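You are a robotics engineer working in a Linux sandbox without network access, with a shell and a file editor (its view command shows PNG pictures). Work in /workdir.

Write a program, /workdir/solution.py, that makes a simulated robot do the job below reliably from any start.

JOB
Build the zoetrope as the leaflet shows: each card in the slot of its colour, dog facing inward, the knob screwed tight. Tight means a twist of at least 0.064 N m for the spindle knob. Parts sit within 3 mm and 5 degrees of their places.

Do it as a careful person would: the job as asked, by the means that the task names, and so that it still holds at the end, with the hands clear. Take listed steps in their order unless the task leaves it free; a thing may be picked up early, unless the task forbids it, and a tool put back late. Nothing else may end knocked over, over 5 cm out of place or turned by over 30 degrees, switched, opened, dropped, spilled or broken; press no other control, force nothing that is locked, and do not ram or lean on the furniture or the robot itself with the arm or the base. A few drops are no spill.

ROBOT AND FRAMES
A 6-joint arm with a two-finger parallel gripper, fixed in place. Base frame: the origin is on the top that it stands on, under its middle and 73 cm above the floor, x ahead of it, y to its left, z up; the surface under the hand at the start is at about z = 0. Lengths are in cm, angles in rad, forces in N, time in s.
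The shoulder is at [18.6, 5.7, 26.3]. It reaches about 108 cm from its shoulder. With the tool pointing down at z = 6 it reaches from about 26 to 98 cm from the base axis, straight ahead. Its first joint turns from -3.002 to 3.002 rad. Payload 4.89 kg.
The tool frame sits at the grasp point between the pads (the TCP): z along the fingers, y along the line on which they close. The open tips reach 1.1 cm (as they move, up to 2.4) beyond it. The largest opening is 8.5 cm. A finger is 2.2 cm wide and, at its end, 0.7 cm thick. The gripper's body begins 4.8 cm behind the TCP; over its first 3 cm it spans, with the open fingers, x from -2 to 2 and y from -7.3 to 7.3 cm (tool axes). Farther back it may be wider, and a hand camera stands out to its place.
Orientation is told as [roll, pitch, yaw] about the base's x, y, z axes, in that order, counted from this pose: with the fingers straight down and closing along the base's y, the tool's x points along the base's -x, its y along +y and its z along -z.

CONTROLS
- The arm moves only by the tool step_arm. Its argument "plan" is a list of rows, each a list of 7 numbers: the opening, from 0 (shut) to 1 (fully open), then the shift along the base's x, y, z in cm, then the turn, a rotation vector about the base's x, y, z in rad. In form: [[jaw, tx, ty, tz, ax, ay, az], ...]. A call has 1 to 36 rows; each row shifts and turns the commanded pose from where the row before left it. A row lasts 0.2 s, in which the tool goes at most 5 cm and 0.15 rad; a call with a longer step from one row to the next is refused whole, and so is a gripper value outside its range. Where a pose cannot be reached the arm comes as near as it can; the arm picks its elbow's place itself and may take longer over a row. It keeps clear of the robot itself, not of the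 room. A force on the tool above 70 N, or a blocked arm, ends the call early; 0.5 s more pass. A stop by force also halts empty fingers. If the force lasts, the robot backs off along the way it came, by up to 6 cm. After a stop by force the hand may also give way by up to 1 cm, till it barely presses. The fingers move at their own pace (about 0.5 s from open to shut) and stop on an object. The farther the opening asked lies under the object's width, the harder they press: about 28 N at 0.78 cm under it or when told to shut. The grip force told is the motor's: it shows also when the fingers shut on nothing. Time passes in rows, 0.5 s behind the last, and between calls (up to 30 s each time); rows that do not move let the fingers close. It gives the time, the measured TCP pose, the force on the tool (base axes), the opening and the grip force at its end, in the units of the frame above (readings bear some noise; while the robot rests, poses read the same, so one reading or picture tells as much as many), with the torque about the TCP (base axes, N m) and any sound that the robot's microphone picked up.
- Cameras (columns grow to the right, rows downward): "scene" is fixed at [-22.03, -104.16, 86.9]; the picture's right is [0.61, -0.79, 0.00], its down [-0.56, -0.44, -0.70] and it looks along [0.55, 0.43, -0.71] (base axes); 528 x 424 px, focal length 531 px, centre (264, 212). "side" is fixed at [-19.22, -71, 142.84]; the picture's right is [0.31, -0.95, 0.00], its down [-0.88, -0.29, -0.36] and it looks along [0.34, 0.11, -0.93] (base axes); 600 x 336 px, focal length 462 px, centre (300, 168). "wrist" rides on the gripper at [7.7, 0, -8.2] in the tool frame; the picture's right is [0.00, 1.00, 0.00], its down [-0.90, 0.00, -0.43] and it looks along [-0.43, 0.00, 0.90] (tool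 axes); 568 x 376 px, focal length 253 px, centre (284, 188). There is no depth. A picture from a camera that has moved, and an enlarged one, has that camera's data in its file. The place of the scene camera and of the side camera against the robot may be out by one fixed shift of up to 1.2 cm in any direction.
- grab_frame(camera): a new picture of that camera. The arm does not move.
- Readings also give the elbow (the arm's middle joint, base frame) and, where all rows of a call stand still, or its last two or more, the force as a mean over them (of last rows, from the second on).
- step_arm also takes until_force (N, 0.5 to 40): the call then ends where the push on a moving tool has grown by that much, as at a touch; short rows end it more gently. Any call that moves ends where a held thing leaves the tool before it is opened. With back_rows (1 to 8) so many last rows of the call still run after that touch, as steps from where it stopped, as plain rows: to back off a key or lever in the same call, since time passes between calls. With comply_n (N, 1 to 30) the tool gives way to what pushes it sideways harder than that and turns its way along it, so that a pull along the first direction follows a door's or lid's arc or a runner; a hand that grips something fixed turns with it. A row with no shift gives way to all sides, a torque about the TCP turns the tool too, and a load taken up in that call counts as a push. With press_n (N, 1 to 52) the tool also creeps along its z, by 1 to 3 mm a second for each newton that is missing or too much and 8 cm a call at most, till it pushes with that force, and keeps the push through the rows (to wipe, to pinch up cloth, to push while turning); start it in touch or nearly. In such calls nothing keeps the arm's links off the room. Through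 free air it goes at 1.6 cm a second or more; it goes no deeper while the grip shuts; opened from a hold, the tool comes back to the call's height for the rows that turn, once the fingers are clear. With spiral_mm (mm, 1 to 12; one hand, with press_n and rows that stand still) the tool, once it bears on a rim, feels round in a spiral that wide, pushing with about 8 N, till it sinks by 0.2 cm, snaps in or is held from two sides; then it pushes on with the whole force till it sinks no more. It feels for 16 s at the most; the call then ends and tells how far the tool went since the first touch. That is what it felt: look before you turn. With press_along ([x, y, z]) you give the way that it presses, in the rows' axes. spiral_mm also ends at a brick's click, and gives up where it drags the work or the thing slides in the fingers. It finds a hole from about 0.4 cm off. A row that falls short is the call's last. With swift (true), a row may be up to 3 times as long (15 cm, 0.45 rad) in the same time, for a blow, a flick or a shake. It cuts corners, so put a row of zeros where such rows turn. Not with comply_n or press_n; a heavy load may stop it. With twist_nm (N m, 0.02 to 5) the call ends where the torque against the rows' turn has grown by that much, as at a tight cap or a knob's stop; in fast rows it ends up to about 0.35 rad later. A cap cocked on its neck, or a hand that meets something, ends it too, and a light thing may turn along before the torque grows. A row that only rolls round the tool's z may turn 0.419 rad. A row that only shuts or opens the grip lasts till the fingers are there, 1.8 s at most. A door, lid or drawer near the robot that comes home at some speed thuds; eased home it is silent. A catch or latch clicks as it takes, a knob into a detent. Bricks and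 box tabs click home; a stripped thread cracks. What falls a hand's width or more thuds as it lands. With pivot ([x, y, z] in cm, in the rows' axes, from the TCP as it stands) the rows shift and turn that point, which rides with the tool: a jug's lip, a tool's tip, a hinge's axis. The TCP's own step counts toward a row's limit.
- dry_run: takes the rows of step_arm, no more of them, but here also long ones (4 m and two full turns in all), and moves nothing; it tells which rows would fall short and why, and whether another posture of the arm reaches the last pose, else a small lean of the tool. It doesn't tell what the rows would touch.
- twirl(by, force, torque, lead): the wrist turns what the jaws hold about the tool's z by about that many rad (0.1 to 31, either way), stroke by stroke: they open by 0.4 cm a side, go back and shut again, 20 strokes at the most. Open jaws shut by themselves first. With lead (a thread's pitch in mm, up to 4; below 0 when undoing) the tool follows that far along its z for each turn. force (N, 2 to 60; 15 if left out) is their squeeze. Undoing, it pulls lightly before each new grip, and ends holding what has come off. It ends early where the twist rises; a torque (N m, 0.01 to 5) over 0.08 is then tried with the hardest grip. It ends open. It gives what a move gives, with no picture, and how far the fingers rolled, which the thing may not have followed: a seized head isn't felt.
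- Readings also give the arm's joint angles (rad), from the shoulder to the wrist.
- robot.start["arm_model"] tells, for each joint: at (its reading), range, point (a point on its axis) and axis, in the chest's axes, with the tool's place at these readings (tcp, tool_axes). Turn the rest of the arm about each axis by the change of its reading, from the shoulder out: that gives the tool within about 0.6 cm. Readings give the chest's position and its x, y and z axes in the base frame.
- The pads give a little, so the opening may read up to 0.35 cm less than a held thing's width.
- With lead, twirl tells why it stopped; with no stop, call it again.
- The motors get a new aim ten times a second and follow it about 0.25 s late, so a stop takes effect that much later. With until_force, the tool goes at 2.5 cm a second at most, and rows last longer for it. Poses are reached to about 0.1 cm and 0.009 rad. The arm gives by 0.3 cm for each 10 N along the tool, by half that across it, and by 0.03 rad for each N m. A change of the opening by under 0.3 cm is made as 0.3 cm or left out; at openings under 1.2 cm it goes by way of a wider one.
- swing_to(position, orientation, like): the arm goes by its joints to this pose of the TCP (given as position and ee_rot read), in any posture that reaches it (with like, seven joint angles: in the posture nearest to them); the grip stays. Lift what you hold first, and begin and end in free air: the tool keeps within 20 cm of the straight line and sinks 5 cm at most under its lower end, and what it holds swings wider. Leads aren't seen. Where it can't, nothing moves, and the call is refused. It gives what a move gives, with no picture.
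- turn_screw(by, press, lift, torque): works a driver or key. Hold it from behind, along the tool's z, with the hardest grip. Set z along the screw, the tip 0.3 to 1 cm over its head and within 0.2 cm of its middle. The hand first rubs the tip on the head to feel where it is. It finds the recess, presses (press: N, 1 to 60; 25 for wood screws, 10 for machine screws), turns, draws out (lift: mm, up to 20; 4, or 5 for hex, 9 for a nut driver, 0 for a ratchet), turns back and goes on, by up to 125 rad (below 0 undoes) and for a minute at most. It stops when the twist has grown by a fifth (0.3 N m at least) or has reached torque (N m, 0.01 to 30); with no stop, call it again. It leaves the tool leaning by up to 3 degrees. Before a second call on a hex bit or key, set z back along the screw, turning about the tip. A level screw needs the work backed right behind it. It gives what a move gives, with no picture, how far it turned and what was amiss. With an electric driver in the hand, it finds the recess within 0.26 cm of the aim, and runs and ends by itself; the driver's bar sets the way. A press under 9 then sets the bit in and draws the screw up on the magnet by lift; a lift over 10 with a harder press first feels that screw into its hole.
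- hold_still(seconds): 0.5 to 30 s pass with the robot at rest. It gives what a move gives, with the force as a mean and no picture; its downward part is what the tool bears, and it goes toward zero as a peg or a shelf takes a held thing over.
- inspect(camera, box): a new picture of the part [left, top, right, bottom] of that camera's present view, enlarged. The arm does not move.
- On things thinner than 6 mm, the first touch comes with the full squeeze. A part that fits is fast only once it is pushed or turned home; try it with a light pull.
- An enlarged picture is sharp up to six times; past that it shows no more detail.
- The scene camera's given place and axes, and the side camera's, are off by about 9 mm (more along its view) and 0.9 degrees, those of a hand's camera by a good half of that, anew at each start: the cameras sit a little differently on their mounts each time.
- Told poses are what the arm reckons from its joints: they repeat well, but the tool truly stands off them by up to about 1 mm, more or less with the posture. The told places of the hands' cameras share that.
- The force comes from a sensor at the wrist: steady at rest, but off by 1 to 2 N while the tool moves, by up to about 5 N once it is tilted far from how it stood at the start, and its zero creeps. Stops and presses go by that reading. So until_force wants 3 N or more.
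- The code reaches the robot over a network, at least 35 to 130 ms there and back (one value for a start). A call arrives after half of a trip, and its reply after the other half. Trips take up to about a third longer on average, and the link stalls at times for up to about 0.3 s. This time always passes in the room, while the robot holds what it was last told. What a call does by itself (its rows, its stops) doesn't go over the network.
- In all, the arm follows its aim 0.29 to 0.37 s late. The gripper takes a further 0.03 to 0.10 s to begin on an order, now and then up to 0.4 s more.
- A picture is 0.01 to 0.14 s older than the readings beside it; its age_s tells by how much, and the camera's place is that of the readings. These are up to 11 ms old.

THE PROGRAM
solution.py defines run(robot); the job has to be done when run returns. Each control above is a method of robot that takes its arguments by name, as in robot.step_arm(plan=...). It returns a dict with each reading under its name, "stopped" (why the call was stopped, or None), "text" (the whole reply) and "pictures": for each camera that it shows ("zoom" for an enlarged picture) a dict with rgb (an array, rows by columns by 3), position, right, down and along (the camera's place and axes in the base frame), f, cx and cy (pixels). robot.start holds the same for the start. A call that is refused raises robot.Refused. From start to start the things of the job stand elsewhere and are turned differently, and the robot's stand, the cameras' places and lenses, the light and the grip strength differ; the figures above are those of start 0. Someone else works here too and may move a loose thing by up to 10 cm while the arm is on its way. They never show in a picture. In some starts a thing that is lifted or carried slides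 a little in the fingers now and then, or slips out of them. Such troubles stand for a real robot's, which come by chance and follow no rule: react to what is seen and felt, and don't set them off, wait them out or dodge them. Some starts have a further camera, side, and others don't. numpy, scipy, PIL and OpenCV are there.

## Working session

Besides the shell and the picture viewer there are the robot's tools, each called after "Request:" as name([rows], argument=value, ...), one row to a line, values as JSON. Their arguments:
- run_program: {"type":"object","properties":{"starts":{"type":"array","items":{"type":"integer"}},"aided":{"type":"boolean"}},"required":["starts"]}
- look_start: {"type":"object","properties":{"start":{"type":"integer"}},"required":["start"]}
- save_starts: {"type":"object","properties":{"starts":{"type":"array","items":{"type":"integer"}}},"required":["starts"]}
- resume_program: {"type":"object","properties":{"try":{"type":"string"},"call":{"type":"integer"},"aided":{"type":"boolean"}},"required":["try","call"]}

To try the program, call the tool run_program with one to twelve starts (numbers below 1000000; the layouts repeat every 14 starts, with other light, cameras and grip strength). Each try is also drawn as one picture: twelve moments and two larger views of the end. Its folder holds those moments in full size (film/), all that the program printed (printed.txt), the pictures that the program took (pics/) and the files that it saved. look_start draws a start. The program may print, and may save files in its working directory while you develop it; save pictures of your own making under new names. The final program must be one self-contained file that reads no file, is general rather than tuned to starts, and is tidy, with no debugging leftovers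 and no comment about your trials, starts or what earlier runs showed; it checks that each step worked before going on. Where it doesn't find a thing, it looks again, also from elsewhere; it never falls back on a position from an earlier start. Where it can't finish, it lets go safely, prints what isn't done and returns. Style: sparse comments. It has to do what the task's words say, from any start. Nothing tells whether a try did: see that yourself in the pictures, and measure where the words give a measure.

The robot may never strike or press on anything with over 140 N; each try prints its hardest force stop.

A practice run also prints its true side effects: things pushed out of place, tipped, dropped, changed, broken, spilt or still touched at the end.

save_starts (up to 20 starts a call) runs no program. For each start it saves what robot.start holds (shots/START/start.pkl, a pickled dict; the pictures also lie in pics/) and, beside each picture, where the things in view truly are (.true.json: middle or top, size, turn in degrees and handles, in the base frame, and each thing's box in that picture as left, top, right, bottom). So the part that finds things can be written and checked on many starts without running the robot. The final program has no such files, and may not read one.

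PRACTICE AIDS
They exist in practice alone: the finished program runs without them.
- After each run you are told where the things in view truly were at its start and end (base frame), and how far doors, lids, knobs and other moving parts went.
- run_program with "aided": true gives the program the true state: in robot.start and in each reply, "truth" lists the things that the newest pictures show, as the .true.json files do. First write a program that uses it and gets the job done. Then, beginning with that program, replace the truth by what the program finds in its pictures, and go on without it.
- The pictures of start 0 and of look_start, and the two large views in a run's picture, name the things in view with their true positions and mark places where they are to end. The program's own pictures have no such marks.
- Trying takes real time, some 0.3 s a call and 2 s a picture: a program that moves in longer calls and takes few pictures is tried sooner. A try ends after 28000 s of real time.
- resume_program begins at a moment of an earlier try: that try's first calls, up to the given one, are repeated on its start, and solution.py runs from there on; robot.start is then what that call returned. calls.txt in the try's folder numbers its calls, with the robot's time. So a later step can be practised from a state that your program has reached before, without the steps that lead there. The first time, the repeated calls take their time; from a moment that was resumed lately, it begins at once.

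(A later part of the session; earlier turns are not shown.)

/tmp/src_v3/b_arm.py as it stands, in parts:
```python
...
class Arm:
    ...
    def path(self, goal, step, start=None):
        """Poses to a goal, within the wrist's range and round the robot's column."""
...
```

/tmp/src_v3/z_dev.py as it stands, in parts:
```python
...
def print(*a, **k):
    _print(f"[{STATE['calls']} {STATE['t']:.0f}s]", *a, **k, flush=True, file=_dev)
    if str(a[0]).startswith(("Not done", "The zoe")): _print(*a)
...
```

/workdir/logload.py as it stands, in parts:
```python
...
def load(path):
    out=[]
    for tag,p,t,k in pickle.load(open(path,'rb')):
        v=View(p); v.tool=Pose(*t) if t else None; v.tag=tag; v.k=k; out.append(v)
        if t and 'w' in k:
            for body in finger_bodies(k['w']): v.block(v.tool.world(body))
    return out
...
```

View /workdir/runs/062_start134/film.png

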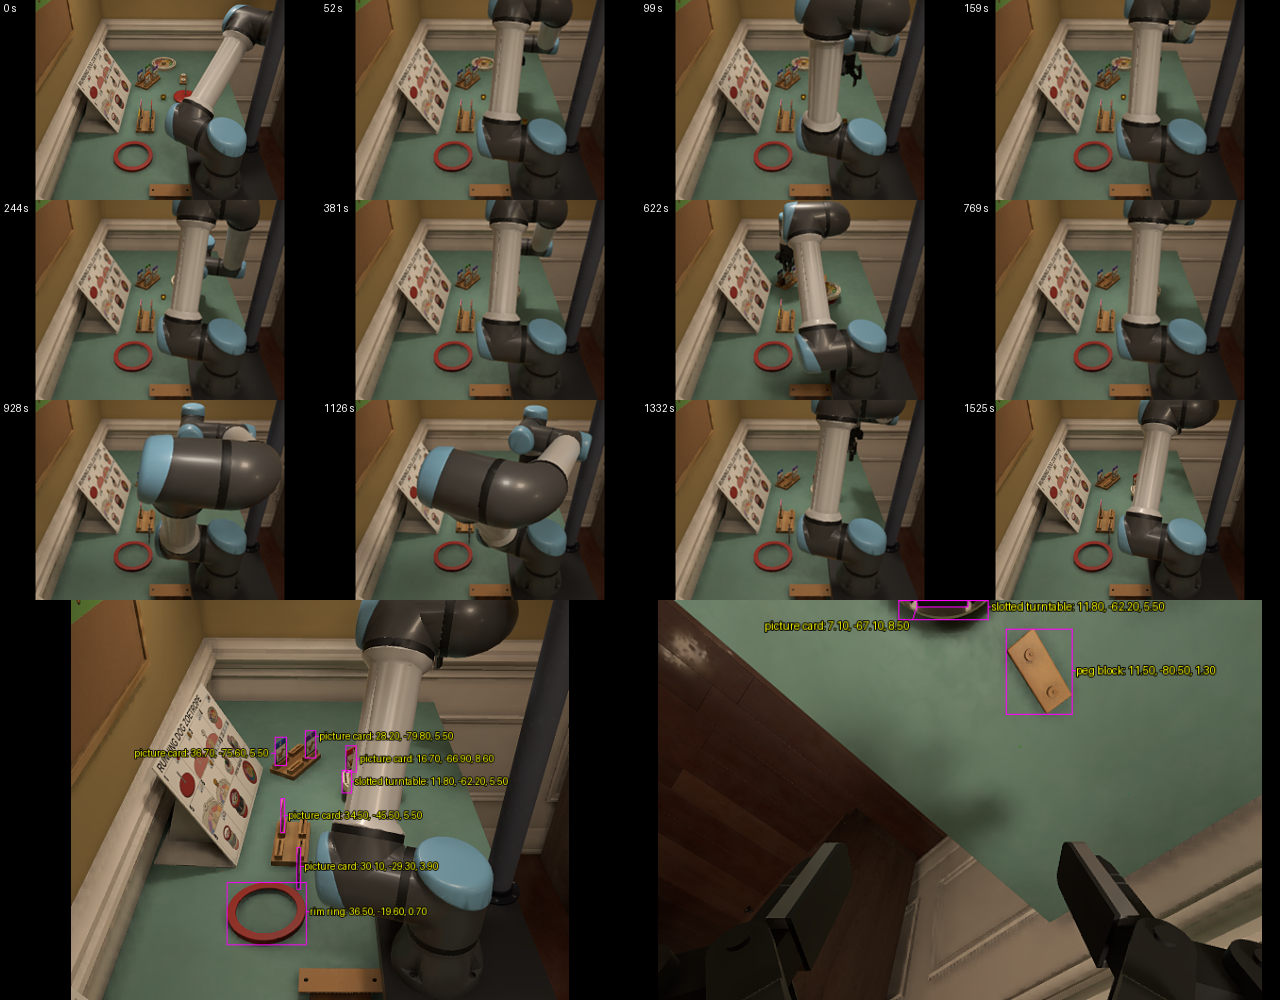

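```bash
cd /workdir && cat src/e_spot.py | sed -n 1,260p
```

```text
# ln(red / green) and ln(blue / green) of the eight card colours, then of the other materials
PALETTE = np.array([(1.1, -0.33), (0.8, -1.3), (0.27, -1.55), (-0.5, -1.05), (-0.85, -0.2), (-0.33, 0.45), (0.6, 0.52),
                    (0.65, 0.1), (-0.15, -0.2), (0.12, -0.2), (0.33, -0.5), (0.5, -0.8), (0.28, -1.0)], np.float32)
YELLOW, TABLE, WHITE, WOOD, SHADED_WOOD, BRASS = 2, 8, 9, 10, 11, 12


def chroma(colours):
    logs = np.log(colours + 4)
    return logs[..., ::2] - logs[..., 1:2]


def material(colours):
    c = chroma(colours)
    return np.argmin([(c[..., 0] - a) ** 2 + 0.5 * (c[..., 1] - b) ** 2 for a, b in PALETTE], 0)


class Plan:
    """A picture laid out on a level, as if seen from straight above."""

    def __init__(self, view, middle, half, z, cell):
        steps = np.arange(-half, half + cell / 2, cell)
        self.corner, self.cell = np.asarray(middle[:2]) - half, cell
        x, y = np.meshgrid(middle[0] + steps, middle[1] + steps)
        self.points = np.stack([x, y, np.full_like(x, z)], -1)
        pixels = view.project(self.points)
        self.seen = view.shows(pixels)
        self.colour = view.sample(pixels)
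        self.material, self.warmth = material(self.colour), chroma(self.colour)[..., 0]

    def share(self, mask, inner, outer):
        """For each place, how much of a ring round it the mask fills; unseen cells count half."""
        n = math.ceil(outer / self.cell)
        distance = np.hypot(*np.mgrid[-n:n + 1, -n:n + 1]) * self.cell
        ring = ((distance >= inner) & (distance <= outer)).astype(np.float32)
        level = np.where(self.seen, mask - 0.5, 0).astype(np.float32)
        return cv2.filter2D(level, -1, ring / ring.sum(), borderType=cv2.BORDER_CONSTANT) + 0.5

    def peaks(self, score, least, apart):
        found = []
        while score.max() > least and len(found) < 6:
            cell = cv2.minMaxLoc(score)[3]
            found.append((float(score.max()), standing(self.corner + np.array(cell) * self.cell)))
            cv2.circle(score, cell, int(apart / self.cell), -1, -1)
        return found


def blobs(view, mask, z):
    """Whole patches of a mask, laid on a level: pose, length, width and area."""
    for contour in cv2.findContours(mask.astype(np.uint8), cv2.RETR_EXTERNAL, cv2.CHAIN_APPROX_NONE)[0]:
        pixels = contour[:, 0].astype(float)
        if len(pixels) >= 12 and view.shows(pixels).all():
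            outline = view.on_level(pixels, z)[:, :2].astype(np.float32)
            middle, sides, angle = cv2.minAreaRect(outline)
            pixel = 1 / view.scale(vec(middle, z))
            area = cv2.contourArea(outline) + pixel * sum(sides)
            yaw = math.radians(angle) + (PI / 2 if sides[1] > sides[0] else 0)
            yield standing(middle, 0.0, yaw), max(sides) + pixel, min(sides) + pixel, area


def spot_foot(view, middle, half):
    plan = Plan(view, middle, half, 1.0, 0.4)
    score = plan.share(plan.warmth > 0.5, 0, 5.6) * (0.3 + 0.7 * plan.share(plan.warmth < 0.05, 7.5, 9.5))
    return plan.peaks(score, 0.6, 10)


def spot_ring(view, middle, half):
    plan = Plan(view, middle, half, 1.0, 0.4)
    red = (plan.warmth > 0.45) & ~np.isin(plan.material, (WOOD, SHADED_WOOD))
    score = plan.share(red, 6.7, 7.8) * plan.share(plan.warmth < 0.05, 2, 5.4) * plan.share(~red, 9, 10)
    return plan.peaks(score, 0.4, 10)


def dial(view, pose):
    """Turns and shifts a turntable until its sectors' colours match the picture; gives the match and the pose."""
    angles = np.arange(120) * PI / 60
    spots = np.array([[vec(r * heading(a), 0.62) for a in angles] for r in (4.0, 5.0)])
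    wheel = PALETTE[-((np.arange(120) + 7) // 15) % 8] - PALETTE[:8].mean(0)
    wheels = np.array([np.roll(wheel, k, 0) for k in range(120)])
    best = 0.0, pose
    for shift in box(*[np.arange(-2, 3) * 0.4] * 2, (0.0,)):
        pixels = view.project(spots + pose.at + shift)
        shown = view.shows(pixels)[..., None]
        if shown.mean() > 0.5:
            seen = chroma(view.sample(pixels))
            seen = (seen - (seen * shown).sum((0, 1)) / shown.sum()) * shown
            power = np.sum(seen ** 2) * ((wheels ** 2).sum(2) @ shown.sum((0, 2)))
            match = np.einsum("rac,kac->k", seen, wheels) / np.sqrt(power + 1e-9)
            if match.max() > best[0]:
                best = float(match.max()), Pose(pose.at + shift, turn(UP * angles[match.argmax()]))
    return best


def spot_turntable(view, middle, half, z=0.0):
    plan = Plan(view, middle, half, z + 1.3, 0.4)
    pale = np.isin(plan.material, (WHITE, WOOD, SHADED_WOOD))
    score = plan.share(pale, 6.3, 7.6) * plan.share(plan.material != WHITE, 0, 5.2) * plan.share(pale, 0, 3)
    score *= 0.3 + 0.7 * plan.share(~pale, 8.6, 10)
    found = [dial(view, standing(pose.at, z)) for _, pose in plan.peaks(score, 0.2, 5)]
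    return sorted((sighting for sighting in found if sighting[0] > 0.74), key=lambda sighting: -sighting[0])


def spot_small(view):
    """Sightings of the washers, the brass parts and the cards."""
    kinds, light = material(view.smooth), np.log(view.smooth[..., 1] + 4)
    found, square = {part: [] for part in (WASHER, COLLAR, KNOB, *CARDS)}, np.ones((3, 3))
    white = (kinds == WHITE) & (light > cv2.blur(light, (41, 41)))
    for pose, length, width, area in blobs(view, cv2.morphologyEx(white.astype(np.uint8), cv2.MORPH_OPEN, square), 2.4):
        if 2.0 < width and length < 3.3 and 0.7 < area / (length * width) < 0.9:
            found[WASHER].append((width / length, standing(pose.at, WASHER.rest)))
    brass = np.isin(kinds, (YELLOW, BRASS)) | (view.smooth[..., 1] > 215) & (kinds != TABLE)
    brass = cv2.morphologyEx(brass.astype(np.uint8), cv2.MORPH_CLOSE, square)
    for pose, length, width, area in blobs(view, brass, 1.1):
        if 1.7 < width < 3.7 and length < min(5.0, 1.9 * width) and area > 0.55 * length * width:
            for part in (COLLAR, KNOB):
                likeness = 1.0 if (width > 2.8) == (part is KNOB) else 0.3
                found[part].append((area / length ** 2 * likeness, standing(pose.at)))
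    for k, card in enumerate(CARDS):
        for pose, length, width, area in blobs(view, kinds == k, card.rest + CARD_TALL - 0.5):
            if 4.2 < length < 6.8 and width < 2.6 and area > 0.45 * length * width:
                found[card].append((1.0, standing(pose.at, card.rest, pose.yaw)))
    return found


def band_colour(views, pose):
    """Which card's colour the band at `pose` has, by its top edge or by its faces, whichever tells more clearly."""
    readings = []
    for out, heights in ((0.0, (CARD_TALL,)), (CARD_THICK / 2, (CARD_TALL - 0.5, CARD_TALL - 1.0))):
        spots = [box(np.linspace(-2, 2, 9), (out * np.sign(pose.local(view.eye.at)[1]),), heights) for view in views]
        colours = np.concatenate([view.sample(view.project(pose.world(points))) for view, points in zip(views, spots)])
        apart = np.linalg.norm(PALETTE[:8] - np.median(chroma(colours), 0), axis=1)
        readings.append((np.diff(np.sort(apart))[0], int(apart.argmin())))
    return max(readings)[1]


def brassy(colours, lack):
    """Brass lacks blue, also where it mirrors the table, or else it glares."""
    red, blue = np.moveaxis(chroma(colours), -1, 0)
    return (blue < np.minimum(-0.53 - 0.7 * red, -lack)) | (colours[..., 1] > 215) & (red > -0.06)


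def patch_misfit(views, belongs, point):
    """A function that tells how far a body's outline lies from the patches of some colours at a point; or None."""
    ways, patches = np.array([heading(a * PI / 12) for a in range(24)]).T, []
    for view in views:
        mask = cv2.morphologyEx(belongs(view.smooth).astype(np.uint8), cv2.MORPH_OPEN, np.ones((3, 3)))
        outlines = cv2.findContours(mask, cv2.RETR_EXTERNAL, cv2.CHAIN_APPROX_NONE)[0]
        middle, reach = tuple(view.project(point)), 2 * view.scale(point)
        near = [outline for outline in outlines if cv2.pointPolygonTest(outline, middle, True) > -reach]
        patches += [(view, (max(near, key=cv2.contourArea)[:, 0] @ ways).max(0))] if near else []

    def misfit(corners):
        return np.concatenate([((view.project(corners) @ ways).max(0) - extent) / view.scale(point)
                               for view, extent in patches])

    return misfit if patches else None


def fit_fallen_brass(part, views, xy):
    """The pose of a collar or knob that lies near `xy` in any attitude, or None."""
    def placed(x):
        axes = Rotation.from_euler("ZX", x[3:] + start).as_matrix()
        return Pose(vec(xy[:2] + x[:2] - axes[:2, 2] * kind.tall / 2, x[2] - (corners @ axes[2]).min()), axes)

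    def misfits(x):
        return misfit(placed(x).world(corners))

    patches = [patch_misfit(views, lambda colours: brassy(colours, lack), vec(xy, 1.3)) for lack in (0.53, 0.7)]
    starts = [*itertools.product(PROFILES, [(0.0, 0.0)] + [(a * PI / 3, PI / 2) for a in range(6)]), (KNOB, (0.0, PI))]
    best = 0.14, None
    for misfit, (kind, start) in itertools.product(filter(None, patches), starts):
        corners = np.array([vec(radius * heading(a * PI / 16), z) for radius, z in PROFILES[kind] for a in range(32)])
        x, lying = np.zeros(5), start[1] == PI / 2
        for tolerance in (1.5, 0.4, 0.1):
            x = solve(misfits, x, (2, 2, 0.5, 0.4 * lying, 0.1 * lying), tolerance)
        error = np.minimum(np.abs(misfits(x)), 0.3).mean() + 0.04 * abs(x[2]) + 0.01 * lying
        if error < best[0]:
            best = error, placed(x) if kind is part else None
    print("   brass", round(best[0], 3))  # dev
    return best[1]


def fit_card(card, views, rough):
    """The pose of a card near `rough` that may stand askew, or None."""
    k, band = CARDS.index(card), Pose(UP * (CARD_TALL - 1))
    corners = box((-CARD_HALF, CARD_HALF), (-CARD_THICK / 2, CARD_THICK / 2), (1 - CARD_BAND, 1))
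    x, rough = np.zeros(6), rough * band
    misfit = patch_misfit(views, lambda colours: material(colours) == k, rough.at)
    for tolerance in (1.5, 0.4, 0.15) if misfit else ():
        x = solve(lambda d: misfit(rough.nudged(d).world(corners)), x, (1, 1, 0.5, 0.03, 0.1, 0.2), tolerance)
    near = rough.nudged(x)
    shape, fits = carried(band_shape, band.inverse()), []
    for upright in (standing(near.at, rough.at[2], near.yaw), rough):
        slides = [upright.nudged([x, y, 0, 0, 0, a]) for x, y, a in grid((0.6, 0.15), (0.5, 0.06), (0.12, 0.02))]
        fits += [fit(views, shape, guess, (0.3, 0.3, 0.05, 0.003, 0.003, 0.05), (0.12, 0.08, 0.06))
                 for guess in [upright] + [likeliest(view, shape, slides) for view in views]]
    pose, quality = max(fits, key=lambda result: result[1])
    askew, askew_quality = fit(views, shape, near, (0.3, 0.3, 0.3, 0.03, 0.05, 0.05), (0.2, 0.1, 0.06))
    if askew_quality > quality + 0.1:
        pose, quality = askew, askew_quality
    pose = pose * band.inverse()
    return pose if quality > 0.55 and band_colour(views, pose) == k else None


def card_signs(view, card):
    """Maps of where a picture has the band's colour, has not, is plain, and is plain and dark."""
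    k, kind, light = CARDS.index(card), material(view.smooth), view.smooth[..., 1]
    hue = np.exp(-np.sum((chroma(view.smooth) - PALETTE[k]) ** 2, -1) / 0.25) * np.where(kind == k, 1.0, 0.7)
    plain = np.isin(kind, (WHITE, WOOD))
    signs = np.dstack([hue, 1 - hue, plain, plain & (light < 0.6 * np.median(light))]).astype(np.float32)
    signs[view.cover > 0] = 0.3, 0.7, 0.5, 0.4
    return cv2.GaussianBlur(signs, (0, 0), 1.0).reshape(-1, 4)


def fit_fallen_card(card, views, xy):
    """The pose of a card that lies near `xy` in any attitude, but for which face is which; or None."""
    def agreement(points, sign):
        pixels = [np.clip(view.project(points).round(), 0, view.size - 1).astype(int) @ [1, view.size[0]]
                  for view in views]
        return np.mean([layers[where, sign].mean(-1) for layers, where in zip(signs, pixels)], 0)

    signs, band = [card_signs(view, card) for view in views], Pose(UP * (CARD_BAND / 2 - CARD_TALL))
    round_band = np.vstack([box((-2.9, 2.9), (0,), (6.5, 7.5)), box((-2, 2), (0,), (5.7, 8.2))])
    marks = (box((-2.1, -1.2, 1.2, 2.1), (0,), (6.5, 7.45)), round_band,
             box((-2, -1, 1, 2), (0,), (2.0, 5.5)), box((-2.1, -0.7, 0.7, 2.1), (0,), (0.35, 1.0)))
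    cells = grid((16, 0.5), (16, 0.5), (6, 0.5)) + vec(xy, 6)
    cells = cells[np.argsort(-agreement(cells[:, None] + box(*[(-0.15, 0.15)] * 3), 0))[:150]].repeat(100, 0)
    best, rng = (1.2, None), np.random.default_rng(0)
    for tilts in ((0.0, 0.05), (0.1, 0.45), (0.5, 1.2), (1.2, 1.6), (1.5, 2.1)):
        at, angles = cells, rng.uniform((0, tilts[0], 0), (2 * PI, tilts[1], PI), cells.shape)
        for size in 0.75 ** np.arange(9):
            axes = Rotation.from_euler("ZXZ", angles).as_matrix()
            points = [band.world(spots) @ axes.transpose(0, 2, 1) + at[:, None] for spots in marks]
            match = sum(weight * agreement(points[sign], sign) for sign, weight in enumerate((0.4, 0.2, 0.15, 0.25)))
            match -= 0.3 * np.maximum(-np.hstack(points[::3])[..., 2].min(1), 0)
            order = np.argsort(-match)[:100].repeat(20)
            guess = Pose(at[order[0]], axes[order[0]])
            at = rng.normal(at[order], 0.5 * size)
            angles = rng.normal(angles[order], 0.15 * size)
            angles[:, 1] = np.clip(angles[:, 1], *tilts)
        pose, quality = fit(views, carried(card_shape, band), guess, [0.3] * 3 + [0.1] * 3, (0.5, 0.35, 0.25, 0.15))
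        if quality + match.max() > best[0] and band_colour(views, pose * band) == CARDS.index(card):
            best = quality + match.max(), pose * band, quality
    return best[1] and levelled(views, *best[1:])


def levelled(views, pose, quality):
    """A card's pose with those of its edges level that look nearly so."""
    centre = Pose(UP * CARD_TALL / 2)
    pose, shape = pose * centre, carried(card_shape, centre.inverse())
    for slope in (0.25, 0.12, 0.06):
        up = pose.axes[2] * (np.abs(pose.axes[2]) > slope)
        guess = pose.nudged([0, 0, 0, *np.cross(up / norm(up), pose.axes[2])])
        turns = 0.1 * ((up != 0) if np.count_nonzero(up) == 1 else (up == 0))
        level, level_quality = fit(views, shape, guess, [0.3] * 3 + list(turns), (0.35, 0.25, 0.15))
        print("   level", slope, np.round(pose.axes[2], 2), round(quality, 2), round(level_quality, 2), level.at)  # dev
        if level_quality > quality - 0.08:
            return level * centre.inverse()
    return pose * centre.inverse()
```

```bash
cd /workdir && sed -n 260,448p src/e_spot.py; sed -n 195,284p src/f_build.py
```

```text
    return pose * centre.inverse()


def fit_held_card(view, card, held, knocked):
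    """How a card, last known as `held`, sits in the fingers, or None. It may have slid or, if `knocked`, tipped."""
    pads = view.tool * Pose([0.0, 0.0, 1.6])
    inside = pads.inverse() * view.tool * held
    shape, down = carried(held_card_shape, inside), -pads.axes[2]
    steps = np.array([0.05, 0.12, 0.25, 0.45, -0.05, -0.12, -0.25, -0.45])[:, None]
    across = [2 * steps * down, -steps * down, steps * [1, 0, 0]]
    points = np.array([edge[0][2] + way for edge, way in zip(shape(pads.local(view.eye.at)), across)])
    view.cover[:], best = 0, (0.5, None)
    for spans, handicap in ((((0, 1), (1.7, 0.04), (0, 1)), 0.0), (((1.2, 0.06), (1.7, 0.06), (0.24, 0.02)), 0.2)):
        x, z, pitch = (grid(*spans) + [0, 1.1, 0]).T[..., None, None]
        moved = np.stack([points[..., 0] * np.cos(pitch) + points[..., 2] * np.sin(pitch) + x + z * down[0],
                          points[..., 1] + 0 * x,
                          points[..., 2] * np.cos(pitch) - points[..., 0] * np.sin(pitch) + z * down[2]], -1)
        colours = np.concatenate([view.sample(part) for part in np.array_split(view.project(pads.world(moved)), 4)])
        level = np.exp(-np.sum((chroma(colours) - PALETTE[CARDS.index(card)]) ** 2, -1) / 0.4)
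        light = colours[:, 0].sum(-1)
        level[:, 0] = np.tanh(np.log(light / (light[:, 4:].mean(-1, keepdims=True) + 1) + 0.1))
        change = level[..., :4].mean(-1) - level[..., 4:].mean(-1)
        i = np.argmax(change @ [1.0, 2.0, 1.0] - (0.3 * np.abs(x) + 0.05 * np.abs(z) + np.abs(pitch)).ravel())
        guess = pads.nudged([x.flat[i] + z.flat[i] * down[0], 0, z.flat[i] * down[2], 0, pitch.flat[i], 0])
        pose, quality = fit([view], shape, guess, (0.04, 0, 0.2, 0, 0.008, 0), (0.12, 0.08, 0.05))
        if change[i, 1] > 0.15 and quality - handicap > best[0]:
            best = quality - handicap, view.tool.inverse() * pose * inside
        if best[0] > (0.8 if knocked else 0.5):
            break
    return best[1]


def fit_hold(view, part, held):
    """How a round part, last known as `held`, sits in the fingers, or None."""
    pads, pose = view.tool * Pose([0.0, 0.0, 1.6]), view.tool * held
    if part is TURNTABLE:
        spins = [pose.nudged([0, 0, z, 0, 0, a]) for z, a in grid((1.2, 0.15), (0.34, 0.02))]
        pose = likeliest(view, part.shape, spins)
    inside = pads.inverse() * pose
    shape, reaches = carried(part.held_shape, inside), (0.12, 0.08, 0.05)
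    if part is WASHER:
        slides, spread = grid((0.8, 0.05), (0, 1), (0, 1)), (0.2, 0.1, 0.003, 0, 0.001, 0)
    elif part.radius < 5:
        slides, spread = grid((0.6, 0.06), (1.3, 0.06), (0.18, 0.06)), (0.2, 0.1, 0.2, 0, 0.1, 0)
    else:
        slides = grid((0.6, 0.06), (1.0, 0.1), (0.18, 0.03))
        spread = (0.3, 0.3, 0.3, 0.1, 0.1, 0.1 if part is TURNTABLE else 0)
        reaches = (0.3, 0.15, 0.08)
    guesses = [pads.nudged([x, 0, z, 0, pitch, 0]) for x, z, pitch in slides]
    guess = likeliest(view, shape, guesses, np.abs(slides) @ [0.1, 0.04, 0.3])
    pose, quality = fit([view], shape, guess, spread, reaches)
    return view.tool.inverse() * pose * inside if quality > (0.6 if part is WASHER else 0.4) else None


def hand_points(opening):
    """Points, in tool axes, on the lowest faces of the fingers, the gripper and its camera."""
    def patch(x, y, z):
        return box(*[np.linspace(*side, 2 + int(abs(side[1] - side[0]) / 1.5)) for side in (x, y)], (z,))

    tip, gap = tip_reach(opening), opening / 2
    half = np.vstack([patch((-1.1, 1.1), (gap, gap + 0.8), tip), patch((-1.5, 1.5), (gap + 0.8, gap + 2.4), tip - 3.0),
                      patch((-2.0, 2.0), (0.0, 7.3), -4.8), patch((4.0, 10.3), (0.0, 2.4), -6.3)])
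    return np.vstack([half, half * [1, -1, 1], drum(4.2, -9, -13), drum(4.8, -17, -21)])


class Bench:
    """What has been seen on the table."""

    HALF, CELL = 66.0, 0.6

    def __init__(self, middle):
        self.middle = np.array(middle[:2])
        self.sightings, self.false = [], []
        self.bare = self.cells = self.walls = self.outline = None

    def note(self, view):
        found = spot_small(view) if view.tool else {}
        found[RING] = spot_ring(view, self.middle, self.HALF)
        found[TURNTABLE] = spot_turntable(view, self.middle, self.HALF)
        fresh = [(part, score, pose, view.scale(pose.at)) for part, seen in found.items() for score, pose in seen
                 if not any(part is other and norm(pose.at[:2] - xy) < reach for other, xy, reach in self.false)]
        self.sightings += fresh
        if view.tool:
            plan = Plan(view, self.middle, self.HALF, 0.0, self.CELL)
            bare = cv2.medianBlur((plan.material == TABLE).astype(np.uint8), 3) > 0
            steep = np.linalg.norm(plan.points[..., :2] - view.eye.at[:2], axis=-1) < 0.6 * view.eye.at[2]
            before = np.zeros_like(bare) if self.bare is None else self.bare
            self.bare, self.cells = np.where(plan.seen, bare | before & ~steep, before), plan.points[..., :2]
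            table = cv2.medianBlur(self.bare.astype(np.uint8), 9)
            _, labels, sizes, _ = cv2.connectedComponentsWithStats(table)
            wide = self.cells[(table > 0) & (sizes[labels, cv2.CC_STAT_AREA] > 300)]
            self.outline = cv2.convexHull(np.vstack([wide, self.middle + drum(20, 0, 0)[:, :2]]).astype(np.float32))
            depth = self.inland(table == 0)
            heights = np.where(self.inland(depth < 12) < 17, np.minimum(2.5 * depth, 27), 0)
            self.walls = cv2.dilate(heights, np.ones((3, 3)))
        return list(filter(self.real, fresh))

    def real(self, sighting):
        """Whether a sighting can be a part, and not its picture on the leaflet."""
        part, _, pose, _ = sighting
        return part not in (WASHER, COLLAR, KNOB) or self.openness(pose.at, 6.0) > 0.15

    def inland(self, mask):
        return self.CELL * cv2.distanceTransform(mask.astype(np.uint8), cv2.DIST_L2, 3)

    def inward(self, xy):
        """A point, drawn toward the foot until the hand over it is clear of walls at the table's edge."""
        if self.outline is None:
            return xy
        way = np.linspace(xy, self.middle, 2 + int(norm(xy - self.middle)))
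        return next(p for p in way if cv2.pointPolygonTest(self.outline, tuple(p), True) > 14)

    def headroom(self, points):
        """How far points have to rise to pass over the leaflet and other large things."""
        cells = np.clip((points[:, :2] - self.cells[0, 0]) / self.CELL, 0, len(self.cells) - 1).round().astype(int)
        return max(0.0, float((self.walls[cells[:, 1], cells[:, 0]] + 1 - points[:, 2]).max()))

    def best(self, part):
        """Where a part most likely is; things near the foot are preferred to those of other kits."""
        def merit(group):
            return min(sum(s[0] for s in group), 3) * math.exp(-norm(group[0][1].at[:2] - self.middle) / 25)

        seen = [s[1:] for s in self.sightings
                if s[0] is part and norm(s[2].at[:2] - self.middle) < self.HALF and self.real(s)]
        groups = [[other for other in seen if norm(other[1].at - pose.at) < 3] for _, pose, _ in seen]
        if not groups:
            return None
        group = max(groups, key=merit)
        return max(reversed(group), key=lambda s: min(s[2], 8))[1]

    def forget(self, part, pose, reach=3.5):
        self.sightings = [s for s in self.sightings if s[0] is not part or norm(s[2].at[:2] - pose.at[:2]) > reach]

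    def move(self, part, pose, new_pose):
        self.forget(part, pose)
        self.sightings.append((part, 1.0, new_pose, 8.0))

    def rule_out(self, part, pose, reach=2.0):
        self.forget(part, pose, reach)
        self.false.append((part, pose.at[:2], reach))

    def vacate(self, corners):
        """Counts the table under a body as bare, if that lies flat on it."""
        if corners[:, 2].max() < 1.5:
            outline = cv2.convexHull(((corners[:, :2] - self.cells[0, 0]) / self.CELL).round().astype(np.int32))
            self.bare = cv2.fillConvexPoly(self.bare.astype(np.uint8), outline, 1) > 0

    def openness(self, xy, radius):
        """The share of bare table round a point."""
        near = np.linalg.norm(self.cells - xy[:2], axis=-1) < radius
        return float(self.bare[near].mean()) if near.any() else 0.0

    def clearings(self, part, handicaps):
        """Places on the bare table, first those that are roomy, near the foot and away from walls."""
        room = np.minimum(self.inland(self.bare), part.tall + 3.5)
        walled = np.maximum(20 - self.inland(self.walls < 15), 0)
        merit = room - 0.12 * np.linalg.norm(self.cells - self.middle, axis=-1) - 0.4 * walled - handicaps
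        merit[room < part.tall / 4 + 3.5] = -np.inf
        while np.isfinite(merit.max()):
            xy = self.cells.reshape(-1, 2)[merit.argmax()]
            merit[np.linalg.norm(self.cells - xy, axis=-1) < 7] = -np.inf
            yield xy

    def obstacles(self, xy, spare):
        """Top points of what stands round a place, save within `spare` of it. Wide things are taken to be tall."""
        distance = np.linalg.norm(self.cells - xy[:2], axis=-1)
        taken = ~self.bare & (distance > spare)
        height = np.clip(1.4 * self.inland(taken), 2.8, 27)
        keep = taken & (distance < spare + 20)
        cards = [pose.world(CARD_TOP) for pose in filter(None, map(self.best, CARDS))]
        return np.vstack([np.column_stack([self.cells[keep], height[keep]]), *cards])


def gaps(tool, hand, obstacles):
    """How far each nearby obstacle is from the hand."""
    points = tool.world(hand)
    obstacles = obstacles[np.linalg.norm(obstacles[:, :2] - tool.at[:2], axis=1) < 20]
    apart = np.hypot(points[:, None, 0] - obstacles[:, 0], points[:, None, 1] - obstacles[:, 1])
    return np.maximum(apart, points[:, None, 2] - obstacles[:, 2]).min(0)


def clearance(tool, hand, obstacles):
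    """The least gap between the hand and the obstacles, up to 2 cm."""
    return float(gaps(tool, hand, obstacles).min(initial=2.0))


def crowding(tool, hand, obstacles):
    """How much of the obstacles lies in the hand's way."""
    return float(np.maximum(1.6 - gaps(tool, hand, obstacles), 0).sum())
            pose = placed(x)
            marks = [trace(view, pose, foot_shape(view.eye.at - pose.at), reach) for view in views]

            def misfits(d):
                moved = placed(d)
                return [edge_misfit(view, moved, m) for view, m in zip(views, marks)]

            spread = [0.5] * 3 + [0.01] * 3 + [2, 2, 0.005]
            x = solve(lambda d: np.concatenate(misfits(d)), x, spread, max(reach / 3, 0.02))
        if min(np.sum(np.abs(r) < 0.15) / max(m[3], 1) for r, m in zip(misfits(x), marks)) < 0.7:
            raise Trouble("the pictures of the foot do not agree")
        arm.mount, self.foot = mount.nudged(x[:6]), standing(placed(x).at)

    def prepare(self):
        if self.foot is None or not self.refind_foot():
            self.find_foot()
        self.calibrate()
        self.bench = Bench(self.foot.at)
        self.survey()

    def survey(self):
        for roll in (-2.35, -0.8, 0.8, 2.35):
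            self.note(self.overlook(self.foot.at, SURVEY_HEIGHT, roll))
        for view in self.fixed_views():
            self.note(view)

    def note(self, view):
        """Records the loose parts that a picture shows."""
        for z in (1.0, 4.0, SPINDLE_TOP + 1.5):
            view.block(self.foot.world(drum(1.8, z, 0.0)))
        if self.wheel:
            view.block(self.wheel.world(drum(8.0, 0.0, self.top - TURNTABLE_SEAT if self.top > 10 else TURNTABLE.tall)))
        return self.bench.note(view)

    def overlook(self, xy, z=LOOK_HEIGHT, roll=0.0):
        """A wide picture of a place, from above it or as near as the arm gets."""
        arm, xy = self.arm, np.array(xy[:2])
        start = self.bench.inward(xy) if self.bench else xy
        home = arm.axis + 58 * heading(float(np.clip(bearing(start - arm.axis), -1.2, 1.2)))
        for at in np.linspace(start, home, 2 + int(norm(home - start) / 3)):
            pose = arm.pose(at, z, roll if norm(at - xy) < 5 else arm.roll(at, bearing(xy - at) + roll / 5))
            if arm.can_reach([pose]):
                break
        if not self.part:
            arm.opening = FULL_OPENING
        lifted = raised(pose, self.headroom([pose]))
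        self.travel(lifted if lifted.at[2] > z and arm.can_reach([lifted]) else pose)
        return self.look()

    def look(self, points=None):
        view = self.arm.look(points)
        if self.part:
            view.block((self.arm.tool * self.held).world(self.part.hull(0.25)))
        return view

    def search(self, part):
        """Looks about until a part is sighted: by its fellows, round the foot, then farther out."""
        fellows = list(filter(None, map(self.bench.best, CARDS))) if part in CARDS else []
        for pose in fellows:
            self.note(self.overlook(pose.world([0, 7 * np.sign(pose.local(self.foot.at)[1]), 0]), LOOK_HEIGHT + 4))
            if self.bench.best(part):
                return
        self.bench.false = []
        self.survey()
        for distance in (20, 36):
            for angle in np.arange(8) * PI / 4 + bearing(self.arm.outward(self.foot.at)):
                xy = self.foot.at[:2] + distance * heading(angle)
                if not self.bench.best(part) and self.bench.openness(xy, 9) > 0.45:
                    self.note(self.overlook(xy, 30.0, self.arm.roll(xy, angle)))
        if not self.bench.best(part):
            raise Trouble(f"the {part.name} is nowhere to be seen")

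    def locate(self, part):
        """Where a loose part stands now, to within a few millimetres."""
        for _ in range(6):
            if not self.bench.best(part):
                self.search(part)
            guess = self.bench.best(part)
            for side in (1, -1):
                if part in CARDS:
                    beside = guess.world([0, 7 * side * np.sign(guess.local(self.foot.at)[1]), 0])
                    view = self.overlook(beside, LOOK_HEIGHT + 2)
                else:
                    view = self.overlook(guess.at, LOOK_HEIGHT, 1.0 - side)
                self.bench.forget(part, guess)
                near = [s[2] for s in self.note(view) if s[0] is part and norm(s[2].at - guess.at) < 13]
                if near:
                    return min(near, key=lambda pose: norm(pose.at - guess.at))
        raise Trouble(f"the {part.name} is not where it seemed to be")
```

```bash
cd /workdir && grep -n -i "left the tool\|leaves\|slip\|thud" runs/062_start134/calls.txt | cut -c1-220 | head; wc -l runs/062_start134/calls.txt; sed -n '700,704p' runs/062_start134/calls.txt | cut -c1-200; python - <<'E'
import glob,json,numpy as np,os
for f in sorted(glob.glob('/workdir/runs/062_start134/pics/*.json'),key=lambda f:int(os.path.basename(f).split('_')[0])):
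    n=int(os.path.basename(f).split('_')[0]); j=json.load(open(f))
    if 'position' not in j: continue
    if 740<n<960: print(os.path.basename(f)[:-5],np.round(j['position']).astype(int).tolist(),end='; ')
E
```

```text
1210 runs/062_start134/calls.txt
700 973.0 s grab_frame
701 973.4 s dry_run
702 977.8 s step_arm
703 977.9 s grab_frame
704 978.1 s dry_run
741_wrist [22, -69, 34]; 744_wrist [17, -68, 42]; 747_wrist [18, -58, 42]; 750_wrist [7, -56, 42]; 753_wrist [6, -67, 42]; 754_scene [26, 60, 88]; 755_side [-16, -58, 123]; 758_wrist [13, -74, 38]; 761_wrist [21, -70, 38]; 764_wrist [24, -61, 38]; 767_wrist [20, -53, 38]; 771_wrist [11, -50, 38]; 774_wrist [5, -56, 38]; 778_wrist [9, -63, 38]; 781_wrist [4, -72, 38]; 789_wrist [21, -77, 38]; 794_wrist [34, -73, 38]; 797_wrist [30, -40, 38]; 802_wrist [9, -34, 38]; 810_wrist [19, -58, 38]; 813_wrist [4, -72, 38]; 820_wrist [9, -58, 34]; 823_wrist [6, -59, 34]; 826_wrist [30, -64, 34]; 829_wrist [22, -68, 34]; 832_wrist [22, -69, 34]; 835_wrist [17, -68, 42]; 838_wrist [18, -58, 42]; 841_wrist [7, -56, 42]; 844_wrist [6, -67, 42]; 845_scene [26, 60, 88]; 846_side [-16, -58, 123]; 849_wrist [13, -75, 38]; 852_wrist [21, -70, 38]; 855_wrist [24, -61, 38]; 858_wrist [20, -53, 38]; 862_wrist [11, -50, 38]; 865_wrist [5, -56, 38]; 869_wrist [10, -63, 38]; 872_wrist [4, -72, 38]; 880_wrist [21, -77, 38]; 885_wrist [34, -73, 38]; 888_wrist [30, -40, 38]; 892_wrist [9, -34, 38]; 901_wrist [19, -58, 38]; 904_wrist [4, -72, 38]; 911_wrist [9, -58, 34]; 914_wrist [6, -59, 34]; 917_wrist [30, -64, 34]; 920_wrist [22, -68, 34]; 923_wrist [22, -69, 34]; 926_wrist [17, -68, 42]; 929_wrist [18, -58, 42]; 932_wrist [7, -56, 42]; 935_wrist [6, -67, 42]; 936_scene [26, 60, 88]; 937_side [-16, -58, 123]; 940_wrist [13, -74, 38]; 943_wrist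 [21, -70, 38]; 946_wrist [24, -61, 38]; 949_wrist [20, -53, 38]; 953_wrist [11, -50, 38]; 956_wrist [5, -56, 38]; 
```

```bash
cd /workdir && sed -n 346,440p src/f_build.py; sed -n 469,562p src/f_build.py
```

```text
                grip = grip_pose(part, point, yaw, lean)
                cost = 0.05 * abs(arm.roll(point, yaw)) + 0.3 * max(0, 34 - arm.radius(point)) + 3 * max(lean, 0)
                options.append((cost - clearance(grip, hand, obstacles), [grip]))
            chosen = self.choose(options, 6)
            if chosen:
                return chosen[0]
        return None

    def take(self, part, pose, grip):
        """Goes down on a part from above its grip, and lifts it."""
        way = uphill(grip) * (part.tall - part.tips + (1.6 if part is TURNTABLE else 0.9))
        self.arm.trim(Pose(grip.at + way, grip.axes))
        if not self.arm.shift(-way, 0.3, until_force=5.0):
            self.tried += either_way(grip)
            raise Trouble(f"the fingers met something on the way to the {part.name}")
        self.lift(part, pose, grip)

    def take_lightly(self, part, pose, grip):
        """Takes a thin part by its edges, with the fingertips felt down to what it lies on."""
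        arm = self.arm
        arm.opening = part.width + 1.0
        self.travel(raised(grip, 3.5))
        arm.trim(raised(grip, 3.0))
        if not (arm.sink(grip.at[2] + 0.6, 0.3, 4.0) and arm.sink(grip.at[2] - 0.5, 0.06, 3.0)):
            if arm.tool.at[2] > grip.at[2] + 0.3:
                raise Trouble(f"the fingers met something on the way to the {part.name}")
            arm.shift(grip.axes[:, 2] * (tip_reach(arm.opening) - tip_reach(part.width)))
        for spare in (0.6, 0.25):
            arm.jaws(part.width + spare)
        self.lift(part, pose, grip, 0.0 if part is WASHER else part.width - 0.2)

    def lift(self, part, pose, grip, opening=0.0):
        arm = self.arm
        if not max(part.width - 0.4, 0.15) < arm.jaws(opening) < part.width + 0.25:
            raise Trouble(f"the jaws shut to {arm.width} cm, which is not the {part.name}")
        self.held = arm.tool.inverse() * pose
        self.held.at[1] = grip.local(pose.at)[1]
        self.part, self.origin = part, pose
        self.bench.forget(part, pose, 2.5)
        arm.rise(arm.tool.at[2] + 2, 0.5)
        arm.rise(self.clear(arm.tool).at[2], 2.0)
        self.check_hold()

    def holds(self):
        pressing = self.arm.reply["finger_force"] > 0.8
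        return pressing and self.part is not None and self.arm.width > max(self.part.width - 0.6, 0.15)

    def check_hold(self):
        if not self.holds():
            raise Trouble("it slipped out of the fingers")

    def pick(self, part):
        arm = self.arm
        for _ in range(8 if part is TURNTABLE else 4):
            rough = self.locate(part)
            if self.stray and part in (COLLAR, KNOB):
                rough = self.stand_up(part, rough) or rough
            grip = self.plan_grip(part, rough)
            too_far = not grip and part is TURNTABLE
            if too_far:
                rim = standing(rough.at[:2] - 6.1 * arm.outward(rough.at), SLOT_TOP - 0.5)
                grip = self.plan_grip(part, rim, LEANS + (0.64, 0.76))
            if not grip:
                raise Trouble(f"the {part.name} is out of reach")
            arm.opening = 0.0 if too_far else part.width + 2.2
            self.travel(raised(grip, 9.0 if part.radius > 5 else 5.5))
            pose = self.measure(part, rough)
            if pose:
                grip = Pose(grip.at + vec(pose.at - rough.at, 0), grip.axes)
                if not too_far:
                    return self.take(part, pose, grip)
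                self.draw_near(pose, grip)
                continue
            pose = part is WASHER and self.measure(part, standing(rough.at))
            low_grip = pose and self.plan_grip(part, pose)
            if low_grip:
                self.tried += either_way(raised(low_grip, 0.3))
                return self.take_lightly(part, pose, raised(low_grip, 0.3))
            self.tried.append(grip)
            self.stray = rough
        raise Trouble(f"the {part.name} is not to be made out from close by")

    def draw_near(self, pose, over_rim):
        """Slides the turntable toward the robot, the clearest way, with the fingertips pressed on its rim."""
        arm, obstacles = self.arm, self.obstacles(pose.at, TURNTABLE.radius + 1.2)
        bodies = np.vstack([hand_points(0.0), over_rim.local(pose.world(drum(TURNTABLE.radius, 0.0, 0.0)))])
        angles = bearing(arm.outward(pose.at)) + np.array(sorted(np.linspace(-1.35, 1.35, 9), key=abs))
        ways = [vec(-4.0 * heading(angle), 0) for angle in angles]
        way = min(ways, key=lambda d: sum(crowding(Pose(k * d) * over_rim, bodies, obstacles) / k for k in (1, 2)))
        self.travel(over_rim)
        arm.sink(over_rim.at[2] - 1.5, 0.1, 3.0)
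        arm.shift(way, 0.3, press_n=4.0, press_along=[0.0, 0.0, -1.0])
        self.bench.move(TURNTABLE, pose, Pose(pose.at + way, pose.axes))

    def measure_hold(self, knocked=False):
    def recover(self):
        """Puts back what the hand holds and takes the hand up."""
        arm, part = self.arm, self.origin and self.part
        try:
            arm.jaws(arm.opening)
            if part and self.holds():
                self.travel(self.holding(raised(self.origin, 2.0)))
                arm.trim(self.holding(raised(self.origin, 2.0)))
                self.lower(self.origin.at[2] - 0.3, 0.1, 5.0)
        except Trouble as trouble:
            print(f"  while putting back: {trouble}")
        if part:
            self.stray = standing(arm.tool.world(self.held.at), part.rest, self.origin.yaw)
            self.bench.move(part, self.origin, self.stray)
        self.release()

    # Fallen parts

    def stand_up(self, part, rough):
        """Moves a stray card, collar or knob until it stands upright; gives its pose, or None if it is not seen."""
        arm, self.stray = self.arm, rough
        edgewise = Part(part.name, band_shape, None, CARD_HALF, CARD_TALL, 2 * CARD_HALF, CARD_TALL - 2.4)
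        for _ in range(8):
            xy, views, close_views = self.stray.world(UP * part.tall / 2), [], []
            for roll in (-2.1, 0.0, 2.1):
                views.append(self.overlook(xy, LOOK_HEIGHT, roll))
                if part in CARDS:
                    views[-1].block(self.wheel.world(TURNTABLE.hull()))
                else:
                    close_views.append(self.look(standing(xy).world(part.hull(2.5))))
            pose = fit_fallen_card(part, views, xy) if part in CARDS else fit_fallen_brass(part, close_views, xy)
            print("   fallen", pose and (pose.world(UP * part.tall / 2), pose.axes[2]))  # dev
            if not pose or pose.axes[2, 2] > 0.997:
                return pose and standing(pose.at, pose.at[2], pose.yaw)
            for view in views:
                self.note(view)
            self.bench.forget(part, pose, self.bench.HALF)
            self.bench.vacate(pose.world(part.hull(0.8)))
            pose, grip = self.plan_stray_grip(part, pose)
            self.stray = pose
            place = self.plan_clearing(part, pose.inverse() * grip, xy)
            self.tried += either_way(grip)
            if part in CARDS and abs(grip.axes[:, 1] @ pose.axes[:, 0]) > 0.5:
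                self.take_lightly(edgewise, pose, grip)
            else:
                arm.opening, height = (2.0, 6.0) if part in CARDS else (part.width + 1.2, 2.5)
                self.travel(raised(grip, height))
                self.take(part, pose, grip)
            self.travel(raised(self.holding(place), 2.0))
            arm.trim(raised(self.holding(place), 1.0))
            self.lower(place.at[2] - 0.6, 0.08, 3.0)
            self.release()
            self.stray = place
        raise Trouble(f"the {part.name} does not stand up")

    def plan_stray_grip(self, part, pose):
        """The clearest grip on a fallen part, and the part's pose for it. One that stands it up is preferred."""
        obstacles, options = self.obstacles(pose.world(UP * part.tall / 2), part.tall / 2 + 1.6), []
        alike = [pose, pose.nudged([0, 0, part.tall, 0, PI, 0])] if part is COLLAR else [pose]
        if part is KNOB and pose.axes[2, 2] < -0.99:
            alike = [pose * standing((0, 0), 0, a * PI / 6) for a in range(6)]
        ways = [(0.0, angle, 0.78) for angle in (0.0, 0.4, PI / 4)]
        ways += itertools.product([1.0], (0.6, PI / 4, 1.2, PI / 2, 1.9, 2.5),
                                  (0.59, 0.41, 0.78, 0.22) if part in CARDS else (0.78,))
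        grips = {grip: (cost, 2 * part.radius + 1.0, frame) for frame in alike
                 for cost, angle, share in ways for grip in edge_grips(part, frame, angle, share)}
        grips.update({grip: (1.0, 2.0, pose) for grip in face_grips(pose) if part in CARDS})
        for grip, (cost, opening, frame) in grips.items():
            hand, inside = hand_points(opening), frame.inverse() * grip
            rest = set_down_pose(part, inside)
            if (rest * inside).world(hand)[:, 2].min() > -0.5:
                cost += 3 * (1 - rest.axes[2, 2]) + 6 * (1 + grip.axes[2, 2]) + 8 * (not self.wrist_is_free(grip))
                options.append((cost + crowding(grip, hand, obstacles), [grip]))
        chosen = self.choose(options)
        if not chosen:
            raise Trouble("it lies where it cannot be taken")
        return grips[chosen[0]][2], chosen[0]

    def plan_clearing(self, part, grip, near):
        """Where on the bare table a part so gripped can be stood, or else laid to be taken anew."""
        cells, rest, hand = self.bench.cells, set_down_pose(part, grip), hand_points(2 * part.radius + 1.0)
        handicaps = 0.7 * self.arm.awkwardness(cells) + 0.04 * np.linalg.norm(cells - near[:2], axis=-1)
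        for xy in itertools.islice(self.bench.clearings(part, handicaps), 30):
            obstacles, options = self.obstacles(xy, 0.0), []
            for yaw in np.arange(12) * PI / 6:
                place = standing(xy, 0.0, yaw) * rest
                tools = [place * grip, *(edge_grips(part, place, PI / 4) if abs(rest.axes[2, 1]) > 0.9 else ())]
                free = self.headroom(tools) < 2 and self.wrist_is_free(tools[0])
                if free and min(clearance(tool, hand, obstacles) for tool in tools) > 1.5:
                    roll = max(abs(self.arm.roll(xy, yaw_and_lean(tool.axes)[0])) for tool in tools)
                    options.append((roll - 3 * all(map(self.wrist_is_free, tools)), tools))
            chosen = self.choose(options)
            if chosen:
                return chosen[0] * grip.inverse()
```

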